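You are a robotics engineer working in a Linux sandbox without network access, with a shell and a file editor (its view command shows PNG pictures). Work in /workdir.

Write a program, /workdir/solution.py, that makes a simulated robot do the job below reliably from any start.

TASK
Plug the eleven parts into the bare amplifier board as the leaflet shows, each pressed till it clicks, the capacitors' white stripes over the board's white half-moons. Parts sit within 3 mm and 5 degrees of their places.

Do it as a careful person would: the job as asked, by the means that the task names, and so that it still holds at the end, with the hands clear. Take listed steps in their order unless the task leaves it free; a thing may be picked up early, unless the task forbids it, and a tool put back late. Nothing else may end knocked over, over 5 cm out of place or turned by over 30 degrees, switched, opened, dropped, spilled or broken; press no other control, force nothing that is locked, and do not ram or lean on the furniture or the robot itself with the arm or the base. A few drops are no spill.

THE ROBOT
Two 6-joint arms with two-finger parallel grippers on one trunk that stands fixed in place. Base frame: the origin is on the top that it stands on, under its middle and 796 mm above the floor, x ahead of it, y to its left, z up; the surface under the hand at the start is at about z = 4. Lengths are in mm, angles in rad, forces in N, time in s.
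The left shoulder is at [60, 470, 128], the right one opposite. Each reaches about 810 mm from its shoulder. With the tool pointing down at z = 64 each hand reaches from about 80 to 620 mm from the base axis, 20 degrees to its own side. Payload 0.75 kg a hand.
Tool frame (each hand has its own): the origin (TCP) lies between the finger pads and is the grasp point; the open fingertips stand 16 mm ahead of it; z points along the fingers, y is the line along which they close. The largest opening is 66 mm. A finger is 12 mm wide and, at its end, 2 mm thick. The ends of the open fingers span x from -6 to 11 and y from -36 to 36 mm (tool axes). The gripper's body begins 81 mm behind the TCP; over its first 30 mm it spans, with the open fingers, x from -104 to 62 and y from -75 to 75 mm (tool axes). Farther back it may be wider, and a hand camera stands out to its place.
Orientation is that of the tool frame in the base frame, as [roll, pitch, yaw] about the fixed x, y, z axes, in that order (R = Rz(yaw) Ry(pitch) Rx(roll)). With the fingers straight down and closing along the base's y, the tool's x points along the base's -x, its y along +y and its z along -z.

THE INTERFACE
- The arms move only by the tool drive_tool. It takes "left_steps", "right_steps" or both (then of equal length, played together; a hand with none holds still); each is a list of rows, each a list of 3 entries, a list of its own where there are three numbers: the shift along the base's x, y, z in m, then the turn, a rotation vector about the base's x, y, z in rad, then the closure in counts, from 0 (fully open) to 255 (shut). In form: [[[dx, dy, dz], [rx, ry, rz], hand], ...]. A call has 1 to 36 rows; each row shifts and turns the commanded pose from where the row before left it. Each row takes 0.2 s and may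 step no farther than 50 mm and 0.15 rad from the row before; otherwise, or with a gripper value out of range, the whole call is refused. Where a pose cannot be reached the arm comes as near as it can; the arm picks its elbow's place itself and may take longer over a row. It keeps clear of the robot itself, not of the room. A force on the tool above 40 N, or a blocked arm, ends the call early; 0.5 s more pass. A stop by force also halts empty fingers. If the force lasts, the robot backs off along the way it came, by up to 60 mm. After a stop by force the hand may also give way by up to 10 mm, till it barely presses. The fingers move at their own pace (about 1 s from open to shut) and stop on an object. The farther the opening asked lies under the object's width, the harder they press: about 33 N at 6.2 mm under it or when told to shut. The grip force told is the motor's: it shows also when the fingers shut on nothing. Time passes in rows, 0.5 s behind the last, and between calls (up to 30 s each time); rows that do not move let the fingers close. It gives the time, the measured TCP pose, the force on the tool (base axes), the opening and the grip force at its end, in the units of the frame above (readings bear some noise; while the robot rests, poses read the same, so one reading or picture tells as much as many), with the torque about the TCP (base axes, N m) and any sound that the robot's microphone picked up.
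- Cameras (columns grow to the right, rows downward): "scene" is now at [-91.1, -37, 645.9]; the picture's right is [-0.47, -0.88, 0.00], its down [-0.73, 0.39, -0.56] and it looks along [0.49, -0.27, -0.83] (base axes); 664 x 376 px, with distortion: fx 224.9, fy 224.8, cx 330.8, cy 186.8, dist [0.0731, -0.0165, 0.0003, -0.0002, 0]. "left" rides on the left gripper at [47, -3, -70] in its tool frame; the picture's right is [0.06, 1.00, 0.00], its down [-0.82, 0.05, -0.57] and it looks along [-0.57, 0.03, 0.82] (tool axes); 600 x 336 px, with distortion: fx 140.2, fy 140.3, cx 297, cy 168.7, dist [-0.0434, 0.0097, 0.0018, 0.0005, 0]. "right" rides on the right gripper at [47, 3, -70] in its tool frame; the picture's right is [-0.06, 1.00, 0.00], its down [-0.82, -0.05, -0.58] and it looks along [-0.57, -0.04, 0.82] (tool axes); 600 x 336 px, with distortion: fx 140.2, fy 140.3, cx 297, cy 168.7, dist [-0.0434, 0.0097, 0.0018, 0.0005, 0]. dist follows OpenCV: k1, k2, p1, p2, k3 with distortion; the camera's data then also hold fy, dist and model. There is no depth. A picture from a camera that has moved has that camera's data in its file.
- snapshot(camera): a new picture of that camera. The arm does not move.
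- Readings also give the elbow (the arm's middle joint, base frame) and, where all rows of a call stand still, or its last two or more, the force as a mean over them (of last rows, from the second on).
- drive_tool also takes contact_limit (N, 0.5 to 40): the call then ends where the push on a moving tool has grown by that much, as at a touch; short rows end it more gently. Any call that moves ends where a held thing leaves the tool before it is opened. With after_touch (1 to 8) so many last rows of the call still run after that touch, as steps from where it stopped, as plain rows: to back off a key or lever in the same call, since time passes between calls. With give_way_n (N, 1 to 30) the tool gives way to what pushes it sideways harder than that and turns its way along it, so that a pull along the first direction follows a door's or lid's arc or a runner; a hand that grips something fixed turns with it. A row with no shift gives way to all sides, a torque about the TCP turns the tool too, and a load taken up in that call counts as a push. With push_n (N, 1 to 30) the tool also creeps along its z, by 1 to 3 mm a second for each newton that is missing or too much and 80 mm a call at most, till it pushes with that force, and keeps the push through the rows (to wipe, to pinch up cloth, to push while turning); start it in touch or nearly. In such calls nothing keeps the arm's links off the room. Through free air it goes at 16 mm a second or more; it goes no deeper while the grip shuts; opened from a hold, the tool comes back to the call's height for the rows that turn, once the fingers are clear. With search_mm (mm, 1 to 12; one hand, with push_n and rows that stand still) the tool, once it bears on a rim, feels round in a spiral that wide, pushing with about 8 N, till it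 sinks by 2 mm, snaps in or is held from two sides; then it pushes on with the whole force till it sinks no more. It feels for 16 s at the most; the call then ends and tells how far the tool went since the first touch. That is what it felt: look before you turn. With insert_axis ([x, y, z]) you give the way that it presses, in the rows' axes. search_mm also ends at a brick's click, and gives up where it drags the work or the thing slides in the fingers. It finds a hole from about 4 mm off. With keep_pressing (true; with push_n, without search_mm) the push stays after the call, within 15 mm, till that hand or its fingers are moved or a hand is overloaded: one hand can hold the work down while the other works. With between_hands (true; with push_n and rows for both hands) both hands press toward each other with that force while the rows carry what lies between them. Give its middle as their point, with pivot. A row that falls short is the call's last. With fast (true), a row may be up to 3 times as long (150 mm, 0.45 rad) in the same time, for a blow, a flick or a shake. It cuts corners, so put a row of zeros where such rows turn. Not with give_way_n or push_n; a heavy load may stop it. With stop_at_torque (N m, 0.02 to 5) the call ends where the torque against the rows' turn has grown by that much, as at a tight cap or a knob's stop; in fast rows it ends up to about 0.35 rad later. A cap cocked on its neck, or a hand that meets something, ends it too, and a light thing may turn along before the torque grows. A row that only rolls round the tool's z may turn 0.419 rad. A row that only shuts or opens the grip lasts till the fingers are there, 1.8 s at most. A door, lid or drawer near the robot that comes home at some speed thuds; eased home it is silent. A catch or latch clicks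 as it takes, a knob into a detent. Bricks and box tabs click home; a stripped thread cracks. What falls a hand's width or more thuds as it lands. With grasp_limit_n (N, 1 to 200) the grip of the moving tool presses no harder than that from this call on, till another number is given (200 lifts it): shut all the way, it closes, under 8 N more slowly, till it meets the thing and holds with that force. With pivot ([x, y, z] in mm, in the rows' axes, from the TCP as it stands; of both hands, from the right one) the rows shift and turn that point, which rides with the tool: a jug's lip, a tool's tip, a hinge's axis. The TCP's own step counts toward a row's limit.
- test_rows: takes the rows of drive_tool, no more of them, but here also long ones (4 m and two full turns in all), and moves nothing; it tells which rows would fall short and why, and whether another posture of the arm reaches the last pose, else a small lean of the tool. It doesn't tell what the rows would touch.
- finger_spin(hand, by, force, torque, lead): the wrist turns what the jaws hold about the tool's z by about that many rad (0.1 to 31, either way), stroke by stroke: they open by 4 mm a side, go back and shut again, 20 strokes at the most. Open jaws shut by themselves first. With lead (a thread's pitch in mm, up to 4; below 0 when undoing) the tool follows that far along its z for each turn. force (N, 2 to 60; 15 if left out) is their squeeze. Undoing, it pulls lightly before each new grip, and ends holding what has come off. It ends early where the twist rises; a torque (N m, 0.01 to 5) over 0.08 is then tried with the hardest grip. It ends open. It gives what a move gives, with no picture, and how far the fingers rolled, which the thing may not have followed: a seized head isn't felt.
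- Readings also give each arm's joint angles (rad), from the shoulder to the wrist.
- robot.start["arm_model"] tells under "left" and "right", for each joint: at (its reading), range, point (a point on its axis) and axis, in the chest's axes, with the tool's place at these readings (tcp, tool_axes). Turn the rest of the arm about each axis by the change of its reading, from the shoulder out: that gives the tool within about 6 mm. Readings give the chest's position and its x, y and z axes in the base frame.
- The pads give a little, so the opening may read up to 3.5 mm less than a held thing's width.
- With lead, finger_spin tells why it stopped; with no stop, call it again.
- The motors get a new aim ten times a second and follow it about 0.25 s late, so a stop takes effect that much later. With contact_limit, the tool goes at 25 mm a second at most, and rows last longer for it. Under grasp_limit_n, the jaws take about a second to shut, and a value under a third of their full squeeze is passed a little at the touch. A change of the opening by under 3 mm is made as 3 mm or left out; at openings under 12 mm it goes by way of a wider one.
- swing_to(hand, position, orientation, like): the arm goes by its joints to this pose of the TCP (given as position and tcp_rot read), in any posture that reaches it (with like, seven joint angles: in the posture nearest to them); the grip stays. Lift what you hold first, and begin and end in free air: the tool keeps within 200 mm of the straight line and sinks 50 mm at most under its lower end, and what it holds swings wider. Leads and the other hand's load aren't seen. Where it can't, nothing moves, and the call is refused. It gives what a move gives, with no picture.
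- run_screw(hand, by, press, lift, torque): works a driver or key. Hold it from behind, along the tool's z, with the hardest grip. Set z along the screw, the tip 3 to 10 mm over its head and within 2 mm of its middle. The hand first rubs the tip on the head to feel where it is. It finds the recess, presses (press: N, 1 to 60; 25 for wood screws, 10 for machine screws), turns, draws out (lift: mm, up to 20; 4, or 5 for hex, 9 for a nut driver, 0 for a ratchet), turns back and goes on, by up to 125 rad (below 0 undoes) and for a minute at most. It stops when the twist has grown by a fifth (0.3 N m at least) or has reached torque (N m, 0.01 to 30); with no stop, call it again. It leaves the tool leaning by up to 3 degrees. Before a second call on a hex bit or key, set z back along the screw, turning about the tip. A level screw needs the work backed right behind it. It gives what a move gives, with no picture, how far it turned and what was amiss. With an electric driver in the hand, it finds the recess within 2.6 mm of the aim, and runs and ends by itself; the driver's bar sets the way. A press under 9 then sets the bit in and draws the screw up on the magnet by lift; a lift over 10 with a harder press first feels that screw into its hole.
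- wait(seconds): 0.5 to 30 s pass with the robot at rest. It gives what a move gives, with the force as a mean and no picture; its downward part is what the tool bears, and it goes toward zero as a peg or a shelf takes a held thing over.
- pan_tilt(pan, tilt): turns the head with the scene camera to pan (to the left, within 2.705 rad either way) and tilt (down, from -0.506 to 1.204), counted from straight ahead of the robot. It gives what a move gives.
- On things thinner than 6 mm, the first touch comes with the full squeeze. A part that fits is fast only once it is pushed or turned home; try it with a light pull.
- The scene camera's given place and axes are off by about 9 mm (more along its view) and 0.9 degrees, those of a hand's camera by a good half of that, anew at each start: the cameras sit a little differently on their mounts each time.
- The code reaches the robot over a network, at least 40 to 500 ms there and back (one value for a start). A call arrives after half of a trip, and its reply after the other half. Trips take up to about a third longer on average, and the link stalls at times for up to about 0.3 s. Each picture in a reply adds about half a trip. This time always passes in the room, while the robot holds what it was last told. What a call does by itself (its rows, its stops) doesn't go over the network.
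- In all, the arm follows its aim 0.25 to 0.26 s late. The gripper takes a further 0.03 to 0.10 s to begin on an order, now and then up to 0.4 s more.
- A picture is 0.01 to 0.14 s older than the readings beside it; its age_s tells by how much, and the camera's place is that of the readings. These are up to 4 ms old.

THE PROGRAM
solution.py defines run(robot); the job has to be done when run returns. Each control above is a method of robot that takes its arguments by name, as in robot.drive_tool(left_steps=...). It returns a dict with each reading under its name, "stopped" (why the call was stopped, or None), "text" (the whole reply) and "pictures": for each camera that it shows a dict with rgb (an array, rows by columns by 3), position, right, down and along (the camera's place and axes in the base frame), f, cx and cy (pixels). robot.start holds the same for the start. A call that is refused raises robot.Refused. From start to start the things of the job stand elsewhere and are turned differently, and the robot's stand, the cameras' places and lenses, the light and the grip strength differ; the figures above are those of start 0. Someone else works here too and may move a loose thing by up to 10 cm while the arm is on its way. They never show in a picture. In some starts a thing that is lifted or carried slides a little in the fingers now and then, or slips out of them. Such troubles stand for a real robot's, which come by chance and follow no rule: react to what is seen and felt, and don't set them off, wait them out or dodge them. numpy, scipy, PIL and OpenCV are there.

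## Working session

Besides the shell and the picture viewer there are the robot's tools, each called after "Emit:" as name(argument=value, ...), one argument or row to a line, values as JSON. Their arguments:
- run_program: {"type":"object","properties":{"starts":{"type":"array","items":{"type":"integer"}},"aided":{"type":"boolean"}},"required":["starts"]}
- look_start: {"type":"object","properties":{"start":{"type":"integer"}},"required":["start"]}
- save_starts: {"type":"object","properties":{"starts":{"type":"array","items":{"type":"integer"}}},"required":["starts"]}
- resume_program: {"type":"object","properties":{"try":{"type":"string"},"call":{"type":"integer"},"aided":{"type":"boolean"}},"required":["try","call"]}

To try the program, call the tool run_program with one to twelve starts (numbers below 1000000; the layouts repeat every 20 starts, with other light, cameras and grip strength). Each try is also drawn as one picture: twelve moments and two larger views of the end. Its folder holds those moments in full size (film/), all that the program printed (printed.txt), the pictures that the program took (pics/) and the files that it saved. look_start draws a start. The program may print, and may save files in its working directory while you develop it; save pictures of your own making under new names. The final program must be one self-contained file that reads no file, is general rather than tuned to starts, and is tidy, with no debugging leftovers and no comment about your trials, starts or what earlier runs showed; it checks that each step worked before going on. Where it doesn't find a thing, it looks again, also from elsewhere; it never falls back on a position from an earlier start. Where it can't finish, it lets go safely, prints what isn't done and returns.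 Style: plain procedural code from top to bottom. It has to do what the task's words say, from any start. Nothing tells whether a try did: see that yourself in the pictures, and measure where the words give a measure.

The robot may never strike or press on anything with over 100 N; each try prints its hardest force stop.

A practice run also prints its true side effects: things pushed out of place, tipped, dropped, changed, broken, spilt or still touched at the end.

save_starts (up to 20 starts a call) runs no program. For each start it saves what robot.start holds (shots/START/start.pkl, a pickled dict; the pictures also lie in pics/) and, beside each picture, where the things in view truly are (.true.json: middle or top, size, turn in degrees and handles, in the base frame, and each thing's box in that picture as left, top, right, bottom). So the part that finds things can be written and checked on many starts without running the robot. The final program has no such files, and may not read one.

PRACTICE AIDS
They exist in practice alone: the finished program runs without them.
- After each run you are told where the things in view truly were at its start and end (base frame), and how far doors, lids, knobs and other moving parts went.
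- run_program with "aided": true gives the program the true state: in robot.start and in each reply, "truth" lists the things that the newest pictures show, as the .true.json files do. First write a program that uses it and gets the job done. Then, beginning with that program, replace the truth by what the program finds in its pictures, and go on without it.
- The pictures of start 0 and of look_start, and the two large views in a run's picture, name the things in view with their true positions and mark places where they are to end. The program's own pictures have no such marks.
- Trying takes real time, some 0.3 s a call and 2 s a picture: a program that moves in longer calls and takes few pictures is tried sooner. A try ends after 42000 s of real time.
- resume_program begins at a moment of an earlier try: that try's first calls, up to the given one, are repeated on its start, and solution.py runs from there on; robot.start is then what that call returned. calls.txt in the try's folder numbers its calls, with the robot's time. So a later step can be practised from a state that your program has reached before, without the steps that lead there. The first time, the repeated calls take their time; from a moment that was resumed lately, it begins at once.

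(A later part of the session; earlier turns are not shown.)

View /workdir/k4.png

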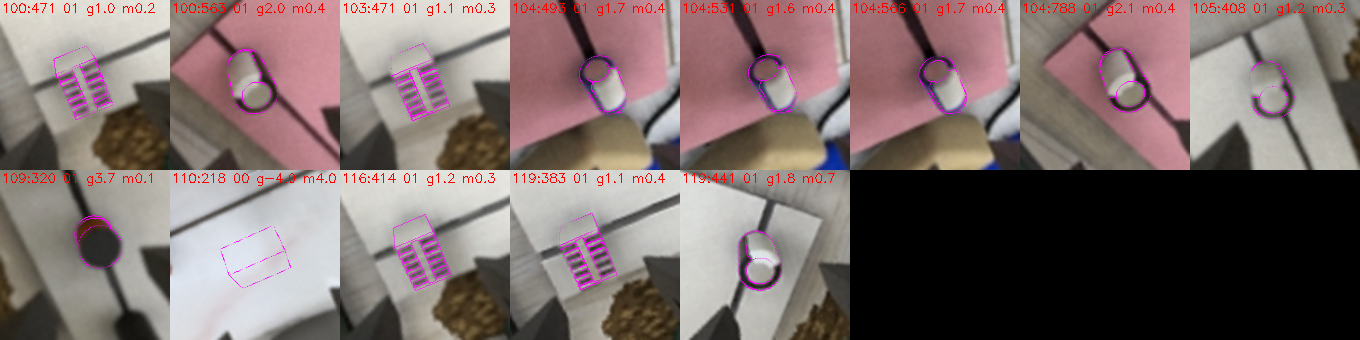

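```bash
cd /workdir && wc -l src/*.py && cat src/10_base.py src/20_move.py
```

```text
   203 src/10_base.py
   229 src/20_move.py
   388 src/30_see.py
   220 src/40_shapes.py
   530 src/50_find.py
   165 src/60_plan.py
   346 src/65_handle.py
   131 src/70_main.py
  2212 total
"""Plugs the eleven parts into the amplifier board, in the order of the leaflet.

Lengths are in mm, poses are 4x4 matrices, and the world frame is the robot's base frame.
"""
import heapq
import itertools

import cv2
import numpy as np
from scipy.ndimage import map_coordinates
from scipy.spatial import ConvexHull
from scipy.spatial.transform import Rotation

HANDS = ('left', 'right')
ARM = {'left': {}, 'right': {}}
WORLD = {}


# ---------------------------------------------------------------- geometry

def pose(position=(0, 0, 0), turn=(0, 0, 0)):
    """The pose with this position and rotation vector."""
    matrix = np.eye(4)
    matrix[:3, :3] = cv2.Rodrigues(np.array(turn, float))[0]
    matrix[:3, 3] = position
    return matrix


def shift(x=0.0, y=0.0, z=0.0):
    matrix = np.eye(4)
    matrix[:3, 3] = x, y, z
    return matrix


def turn(axis, degrees):
    return pose(turn=np.eye(3)['xyz'.index(axis)] * np.radians(degrees))


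def inverse(matrix):
    result = np.eye(4)
    result[:3, :3] = matrix[:3, :3].T
    result[:3, 3] = -matrix[:3, :3].T @ matrix[:3, 3]
    return result


def twist(matrix):
    """Position and rotation vector of a pose."""
    return np.r_[matrix[:3, 3], Rotation.from_matrix(matrix[:3, :3]).as_rotvec()]


def nudge(values):
    return pose(values[:3], values[3:6])


def apply(matrix, points):
    return np.asarray(points, float) @ matrix[:3, :3].T + matrix[:3, 3]


def blend(first, second, share):
    """The pose this share of the way from the first to the second."""
    return first @ nudge(twist(inverse(first) @ second) * share)


def heading(matrix):
    return np.degrees(np.arctan2(matrix[1, 0], matrix[0, 0]))


def corners(xs, ys, zs):
    return np.array(list(itertools.product(xs, ys, zs)), float)


def fit(residuals, start, rounds):
    """Gauss-Newton on unknowns that are scaled to about one."""
    values = np.array(start, float)
    for _ in range(rounds):
        misfit = residuals(values)
        slopes = np.array([residuals(values + step) - misfit for step in np.eye(len(values)) * 1e-3]).T * 1e3
        weights = 1 / np.sqrt(1 + (misfit / 3) ** 2)
        values -= np.linalg.lstsq(slopes * weights[:, None], misfit * weights, rcond=None)[0]
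    return values


# ---------------------------------------------------------------- the arms' kinematics

SIDE = {'left': 1, 'right': -1}
DOWN = turn('y', 180)
JOINT_AXES = (2, 1, 1, 2, 1, 2)
LINKS = np.array([[0, 0, 0], [0, 0, 0], [59.55, 0, 300], [0, 0, 200], [0, 0, 100], [0, 0, 95]])
TOOL_LENGTH = 104.7
JOINT_LOW = np.array([-2.9, -1.7, 0.42, -2.9, 0.2, -2.9])
JOINT_HIGH = np.array([2.9, 1.15, 2.9, 2.9, 2.12, 2.9])
# How far each joint stays behind its aim by friction (unloaded, and more by load), and how far it droops by load.
JOINT_PLAY = np.array([[1.9, 3, 4, 2.5, 3, 3.2], [0, 11.5, 4.5, 0, 0, 0]]) / 1000
JOINT_DROOP = np.array([0, 21.5, 8, 7, 5, 0]) / 1000
JOINT_STIFFNESS = np.array([200, 270, 227, 200, 200, 200]) * 1000  # N mm a rad
# Expected size of an arm's errors: joint zeros, shoulder pose, finger pose, and sag of the two wrist joints.
ARM_ERRORS = np.r_[[0.025] * 6, [2.0] * 3, [0.005] * 3, [0.7] * 3, [0.005] * 3, [0.004] * 2]


def shoulder(hand):
    return shift(60, 470 * SIDE[hand], 128)


def forward(hand, joints):
    """The tool's pose as the motors read it."""
    matrix = shoulder(hand)
    for link, axis, angle in zip(LINKS, JOINT_AXES, joints):
        step = shift(*link)
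        a, b = (axis + 1) % 3, (axis + 2) % 3
        step[a, a] = step[b, b] = np.cos(angle)
        step[b, a] = np.sin(angle)
        step[a, b] = -step[b, a]
        matrix = matrix @ step
    return matrix @ shift(z=TOOL_LENGTH)


def backward(hand, poses):
    """The joint angles (elbow up) for one pose or an array of poses; NaN out of reach."""
    wrist = poses[..., :3, 3] - (LINKS[5, 2] + TOOL_LENGTH) * poses[..., :3, 2] - shoulder(hand)[:3, 3]
    upper, lower = np.linalg.norm(LINKS[2]), LINKS[3, 2] + LINKS[4, 2]
    kink = np.arctan2(LINKS[2, 0], LINKS[2, 2])
    span = np.linalg.norm(wrist, axis=-1)
    span = np.where((span < upper + lower) & (span > 50), span, np.nan)
    waist = np.arctan2(wrist[..., 1], wrist[..., 0])
    lift = np.arccos(wrist[..., 2] / span) - np.arccos((upper**2 + span**2 - lower**2) / (2 * upper * span)) - kink
    elbow = np.arccos((span**2 - upper**2 - lower**2) / (2 * upper * lower)) + kink
    cw, sw, cp, sp = np.cos(waist), np.sin(waist), np.cos(lift + elbow), np.sin(lift + elbow)
    forearm = np.stack([np.stack([cw * cp, sw * cp, -sp], -1), np.stack([-sw, cw, 0 * sw], -1),
                        np.stack([cw * sp, sw * sp, cp], -1)], -2)
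    m = forearm @ poses[..., :3, :3]
    return np.stack([waist, lift, elbow, np.arctan2(m[..., 1, 2], m[..., 0, 2]),
                     np.arccos(np.clip(m[..., 2, 2], -1, 1)), np.arctan2(m[..., 2, 1], -m[..., 2, 0])], -1)


def loads(joints):
    """The pull of the arm's weight on each joint, up to about one."""
    lift, pitch, roll, bend = joints[..., 1], joints[..., 1] + joints[..., 2], joints[..., 3], joints[..., 4]
    elbow = np.sin(pitch) + 0.35 * (np.sin(pitch) * np.cos(bend) + np.cos(pitch) * np.cos(roll) * np.sin(bend))
    forearm = -np.sin(pitch) * np.sin(roll) * np.sin(bend)
    wrist = np.sin(pitch) * np.cos(roll) * np.cos(bend) + np.cos(pitch) * np.sin(bend)
    return np.stack([0 * lift, 0.7 * np.sin(lift + 0.2) + elbow / 2, elbow, forearm, wrist, 0 * lift], -1)


def sag(joints, errors):
    """How far the joints truly stand from their readings."""
    return errors[:6] + loads(joints) * [0, 0, 0, errors[18], errors[19], 0]


def mounting(hand, errors):
    return shoulder(hand) @ nudge(errors[6:12]) @ inverse(shoulder(hand))


def tool_pose(hand, joints=None, errors=None):
    """Where the fingers truly are."""
    joints = ARM[hand]['joints'] if joints is None else joints
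    errors = ARM[hand]['errors'] if errors is None else errors
    return mounting(hand, errors) @ forward(hand, joints + sag(joints, errors)) @ nudge(errors[12:18])


def joints_for(hand, poses):
    """The readings at which the fingers truly have these poses."""
    errors = ARM[hand]['errors']
    joints = backward(hand, inverse(mounting(hand, errors)) @ poses @ inverse(nudge(errors[12:18])))
    return joints - sag(joints, errors)


def reachable(joints, margin=0.0):
    return np.all((joints > JOINT_LOW + margin) & (joints < JOINT_HIGH - margin), axis=-1)


# ---------------------------------------------------------------- the gripper's shape

TIP = np.array([3.4, 0, 16])
WIDEST = 66.0
# Sections through one finger: z, x from and to, and y from and to (counted from half the opening).
FINGER = np.array([[16, -1.4, 8.2, 0, 2.1], [-22, -15.4, 16.1, 4, 18.3], [-45, -24, 26, 6.3, 29], [-60, -30, 27, 7, 33]])
# Boxes round the rail, the mount on the far side, the camera and the wrist.
GRIPPER_BOXES = (((-32, 32), (-77, 77), (-110, -78)), ((-106, -30), (-27, 27), (-135, -100)),
                 ((34, 65), (-16, 16), (-94, -63)), ((-40, 40), (-42, 42), (-230, -110)))


def finger_section(section, opening, side):
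    z, x0, x1, y0, y1 = section
    return corners((x0, x1), (side * (opening / 2 + y0), side * (opening / 2 + y1)), [z])


def finger_points(opening):
    """Points on the surface of both fingers."""
    points = []
    for z in (16, 13, 10, 6, 1, -5, -13, -22, -33, -45, -60):
        x0, x1, y0, y1 = (np.interp(-z, -FINGER[:, 0], FINGER[:, k]) for k in range(1, 5))
        ys = opening / 2 + np.array([y0, y1])
        points.append(corners(np.linspace(x0, x1, 3 if z > 0 else 4), np.r_[ys, -ys], [z]))
    return np.concatenate(points)


def body_points():
    grids = [[np.linspace(low, high, 2 + int((high - low) / step)) for (low, high), step in zip(box, (20, 20, 70))]
             for box in GRIPPER_BOXES]
    return np.concatenate([corners(*grid) for grid in grids])


BODY_POINTS = body_points()


# ---------------------------------------------------------------- moving

DRIFT_LIMIT = 6  # moving calls after which the motors' aim is set anew


def listen(reply):
    """Counts the clicks of parts that go home and of parts that come out."""
    for sound in ('snap', 'pop'):
        WORLD[sound + 's'] += sound in str(reply.get('heard'))
    return reply


def read(reply):
    """Takes over the readings of a reply."""
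    for hand in HANDS:
        matrix = pose(reply[hand + '_position'], Rotation.from_euler('xyz', reply[hand + '_tcp_rot']).as_rotvec())
        ARM[hand].update(joints=backward(hand, matrix), opening=reply[hand + '_opening'], torque=reply[hand + '_moment'][2])
    return listen(reply)


def swing(hand, aim):
    """Sends the motors' aim straight to these joint angles, which also undoes the drift that rows leave in it."""
    goal, mirror, robot = forward(hand, aim), -SIDE[hand], WORLD['robot']
    like = np.insert(aim * [mirror, 1, 1, mirror, 1, mirror], 2, 0)
    try:
        reply = read(robot.swing_to(hand=hand, position=goal[:3, 3].tolist(), like=like.tolist(),
                                    orientation=Rotation.from_matrix(goal[:3, :3]).as_euler('xyz').tolist()))
    except robot.Refused:
        return
    ARM[hand].update(aim=aim, sides=np.zeros(6), drift=0)
    take_note(hand, reply)


def take_note(hand, reply):
    """Notes where a move was stopped, and where the held part was lost on the way."""
    arm = ARM[hand]
    if reply['stopped']:
        arm.update(aim=arm['joints'].copy(), sides=np.zeros(6), drift=DRIFT_LIMIT)
    if arm['held'] is not None and (arm['opening'] < 7 or 'left the tool' in str(reply['stopped'])):
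        arm['held'], WORLD['stale'] = None, True


def drive(hand, aims, speed=40.0, rest=1):
    """Sends the motors' aim through these joint angles, at so many mm a row, and rests for some rows.

    Like the moves that build on it, it tells whether it ran to its end.
    """
    arm = ARM[hand]
    rows, last = [], forward(hand, arm['aim'])
    for aim in (aim for aim in aims if np.isfinite(aim).all()):
        change = aim - arm['aim']
        length = np.linalg.norm(forward(hand, aim)[:3, 3] - last[:3, 3])
        count = int(max(length / speed, np.linalg.norm(change) / min(0.12, speed / 200))) + 1
        while True:
            poses = [last] + [forward(hand, arm['aim'] + change * (k + 1) / count) for k in range(count)]
            steps = [(b[:3, 3] - a[:3, 3], twist(b @ inverse(a))[3:]) for a, b in zip(poses, poses[1:])]
            if all(np.linalg.norm(move) < 49 and np.linalg.norm(spin) < 0.147 for move, spin in steps):
                break
            count += 1
        rows += [[(move / 1000).tolist(), spin.tolist(), arm['closure']] for move, spin in steps]
        arm['aim'], last = aim, poses[-1]
    arm['drift'] += len(rows) > 0
    rows += [[[0, 0, 0], [0, 0, 0], arm['closure']]] * rest
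    for first in range(0, len(rows), 36):
        reply = read(WORLD['robot'].drive_tool(**{hand + '_steps': rows[first:first + 36]}))
        take_note(hand, reply)
        if reply['stopped']:
            return False
    return True


def play(joints):
    return JOINT_PLAY[0] + JOINT_PLAY[1] * abs(loads(joints))


def motor_aim(joints, sides):
    """The aim at which the joints come to rest at these angles, when they turn to these sides."""
    return joints - JOINT_DROOP * loads(joints) + sides * play(joints)


def follow(hand, path, speed=40.0, rest=1):
    """Takes the joints through a path."""
    arm = ARM[hand]
    aims, last = [], arm['joints']
    for joints in filter(reachable, path):
        sides = np.where(abs(joints - last) > 0.0004, np.sign(joints - last), arm['sides'])
        if speed < 30 and np.any(sides != arm['sides']):
            aims.append(motor_aim(last, sides))
        aims.append(motor_aim(joints, sides))
        arm['sides'], last = sides, joints
    return drive(hand, aims, speed, rest)


def line(hand, goal, start=None):
    """Joint angles along the straight way to a pose."""
    start = tool_pose(hand) if start is None else start
    step = twist(inverse(start) @ goal)
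    count = int(max(np.linalg.norm(step[:3]) / 20, np.linalg.norm(step[3:]) / 0.1)) + 1
    return joints_for(hand, np.array([blend(start, goal, (k + 1) / count) for k in range(count)]))


def lower(hand, goal, height, depth):
    """Takes the tool to a height over a pose, and lowers it through that pose to a depth under it.

    Each joint is first turned back past its play, so that it comes from the same side every time.
    """
    if tool_pose(hand)[2, 3] > goal[2, 3] + height + 10:
        follow(hand, line(hand, shift(z=height + 4) @ goal), 10, rest=0)
    high, near, deep = joints_for(hand, np.array([shift(z=z) @ goal for z in (height + 2, height, -depth)]))
    sides = ARM[hand]['sides'] = np.where(deep > near - 0.0002, 1, -1)
    back = motor_aim(high - 0.003 * sides, -sides)
    return drive(hand, [back, back, motor_aim(near, sides), motor_aim(deep, sides)], 4.5)


def bear(hand, point, force, twisted=0.0, anchor=None):
    """Has a point of the tool push straight down with a force; with no force the joints go slack where they are.

    The tool may also be twisted about the vertical by so many degrees, and drawn toward standing over a spot.
    """
    tool = tool_pose(hand)
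    spot = apply(tool, point)
    aside = (0, 0) if anchor is None else np.clip(anchor - spot, -2, 2)[:2]
    moved = shift(*aside) @ shift(*spot) @ turn('z', twisted) @ shift(*-spot) @ tool
    joints = ARM[hand]['joints'] + joints_for(hand, moved) - joints_for(hand, tool)
    heights = np.array([apply(tool_pose(hand, joints + step), point)[2] for step in np.eye(7, 6) * 1e-4])
    wind = force * (heights[6] - heights[:6]) * 1e4 / JOINT_STIFFNESS
    sides = ARM[hand]['sides'] = np.clip(wind / play(joints), -1, 1)
    return drive(hand, [motor_aim(joints, sides) + wind], 6)


def set_opening(hand, opening):
    ARM[hand]['closure'] = int(round(np.clip(255 * (1 - opening / WIDEST), 0, 255)))
    return drive(hand, [])


# ---------------------------------------------------------------- keeping clear

CELL = 1.5
MAP_ORIGIN = np.array([0.0, -660.0])
MAP_SHAPE = (440, 880)


def cells(points):
    return (np.asarray(points)[..., :2] - MAP_ORIGIN) / CELL


def raise_map(heights, points):
    """Enters a convex thing into a height map."""
    outline = cv2.convexHull(np.round(cells(points)[:, ::-1] * 16).astype(np.int32))
    mask = cv2.fillConvexPoly(np.zeros(MAP_SHAPE, np.uint8), outline, 1, shift=4) > 0
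    heights[mask] = np.maximum(heights[mask], points[:, 2].max())


def headroom(heights, poses, points):
    """The least height of the points over the map, for one pose or an array of poses."""
    world = (poses[..., :3, :3] @ points.T + poses[..., :3, 3:]).astype(np.float32)
    rows = np.clip((world[..., 0, :] - MAP_ORIGIN[0]) / CELL + 0.5, 0, MAP_SHAPE[0] - 1).astype(int)
    columns = np.clip((world[..., 1, :] - MAP_ORIGIN[1]) / CELL + 0.5, 0, MAP_SHAPE[1] - 1).astype(int)
    return (world[..., 2, :] - heights[rows, columns]).min(-1)


def widened(heights, margin):
    size = 2 * int(round(abs(margin) / CELL)) + 1
    return (cv2.dilate if margin > 0 else cv2.erode)(heights, cv2.getStructuringElement(cv2.MORPH_ELLIPSE, (size, size)))


def hand_points(hand):
    """Points on the gripper and on what it holds."""
    points = [finger_points(ARM[hand]['opening']), BODY_POINTS]
    part = ARM[hand]['held']
    if part is not None:
        points.append(apply(part['in hand'], part['shape']['hull']))
    return np.concatenate(points)


def route(hand, goal):
    """A path of joint angles to a pose that keeps well above everything, or None."""
    heights, points = widened(height_map(), 10), hand_points(hand)
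    start, best = tool_pose(hand), None
    for lift, back in ((0, 0), (25, 0), (50, 0), (80, 0), (50, 50), (80, 50), (80, 110), (130, 110)):
        level = min(start[2, 3], goal[2, 3]) + lift
        raised = [shift(-back, 0, max(0, level - end[2, 3])) @ end for end in (start, goal)]
        stops = [joints_for(hand, end) for end in raised]
        if not reachable(np.array(stops)).all():
            continue
        count = int(np.abs(stops[1] - stops[0]).max() / 0.04) + 2
        between = np.array([tool_pose(hand, joints) for joints in np.linspace(*stops, count)])
        room = headroom(heights, between, points).min()
        path = list(line(hand, raised[0])) if np.abs(raised[0] - start).max() > 1 else []
        path += [stops[1]] + (list(line(hand, goal, raised[1])) if np.abs(raised[1] - goal).max() > 1 else [])
        if np.isfinite(path).all() and (best is None or room > best[0]):
            best = room, path
            if room > 12:
                break
    return best[1] if best is not None and best[0] > 4 else None


def travel(hand, goal):
    """Goes to a pose through free air, by way of the parking pose if need be; tells whether it got there."""
    path = route(hand, goal)
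    if path is None and not np.array_equal(goal, parking_pose(hand)) and park(hand):
        path = route(hand, goal)
    if path is None or not follow(hand, path, rest=2):
        return False
    if ARM[hand]['drift'] >= DRIFT_LIMIT or abs(ARM[hand]['joints'] - path[-1]).max() > 0.03:
        swing(hand, ARM[hand]['aim'])
    return True


def over(hand, goal, least):
    """The pose over a goal, by so many mm at least, at which the hand is clear of everything."""
    needed = 14 - headroom(widened(height_map(), 10), goal, hand_points(hand))
    options = [shift(z=height) @ goal for height in np.linspace(max(needed, least), least, 5)]
    return next((option for option in options if reachable(joints_for(hand, option), 0.02)), options[-1])


def rise(hand, least=20.0):
    """Takes a hand straight up into free air."""
    follow(hand, line(hand, over(hand, tool_pose(hand), least)), 12)


def parking_pose(hand):
    return shift(210, 350 * SIDE[hand], 230) @ DOWN


def park(hand):
    return travel(hand, parking_pose(hand))
```

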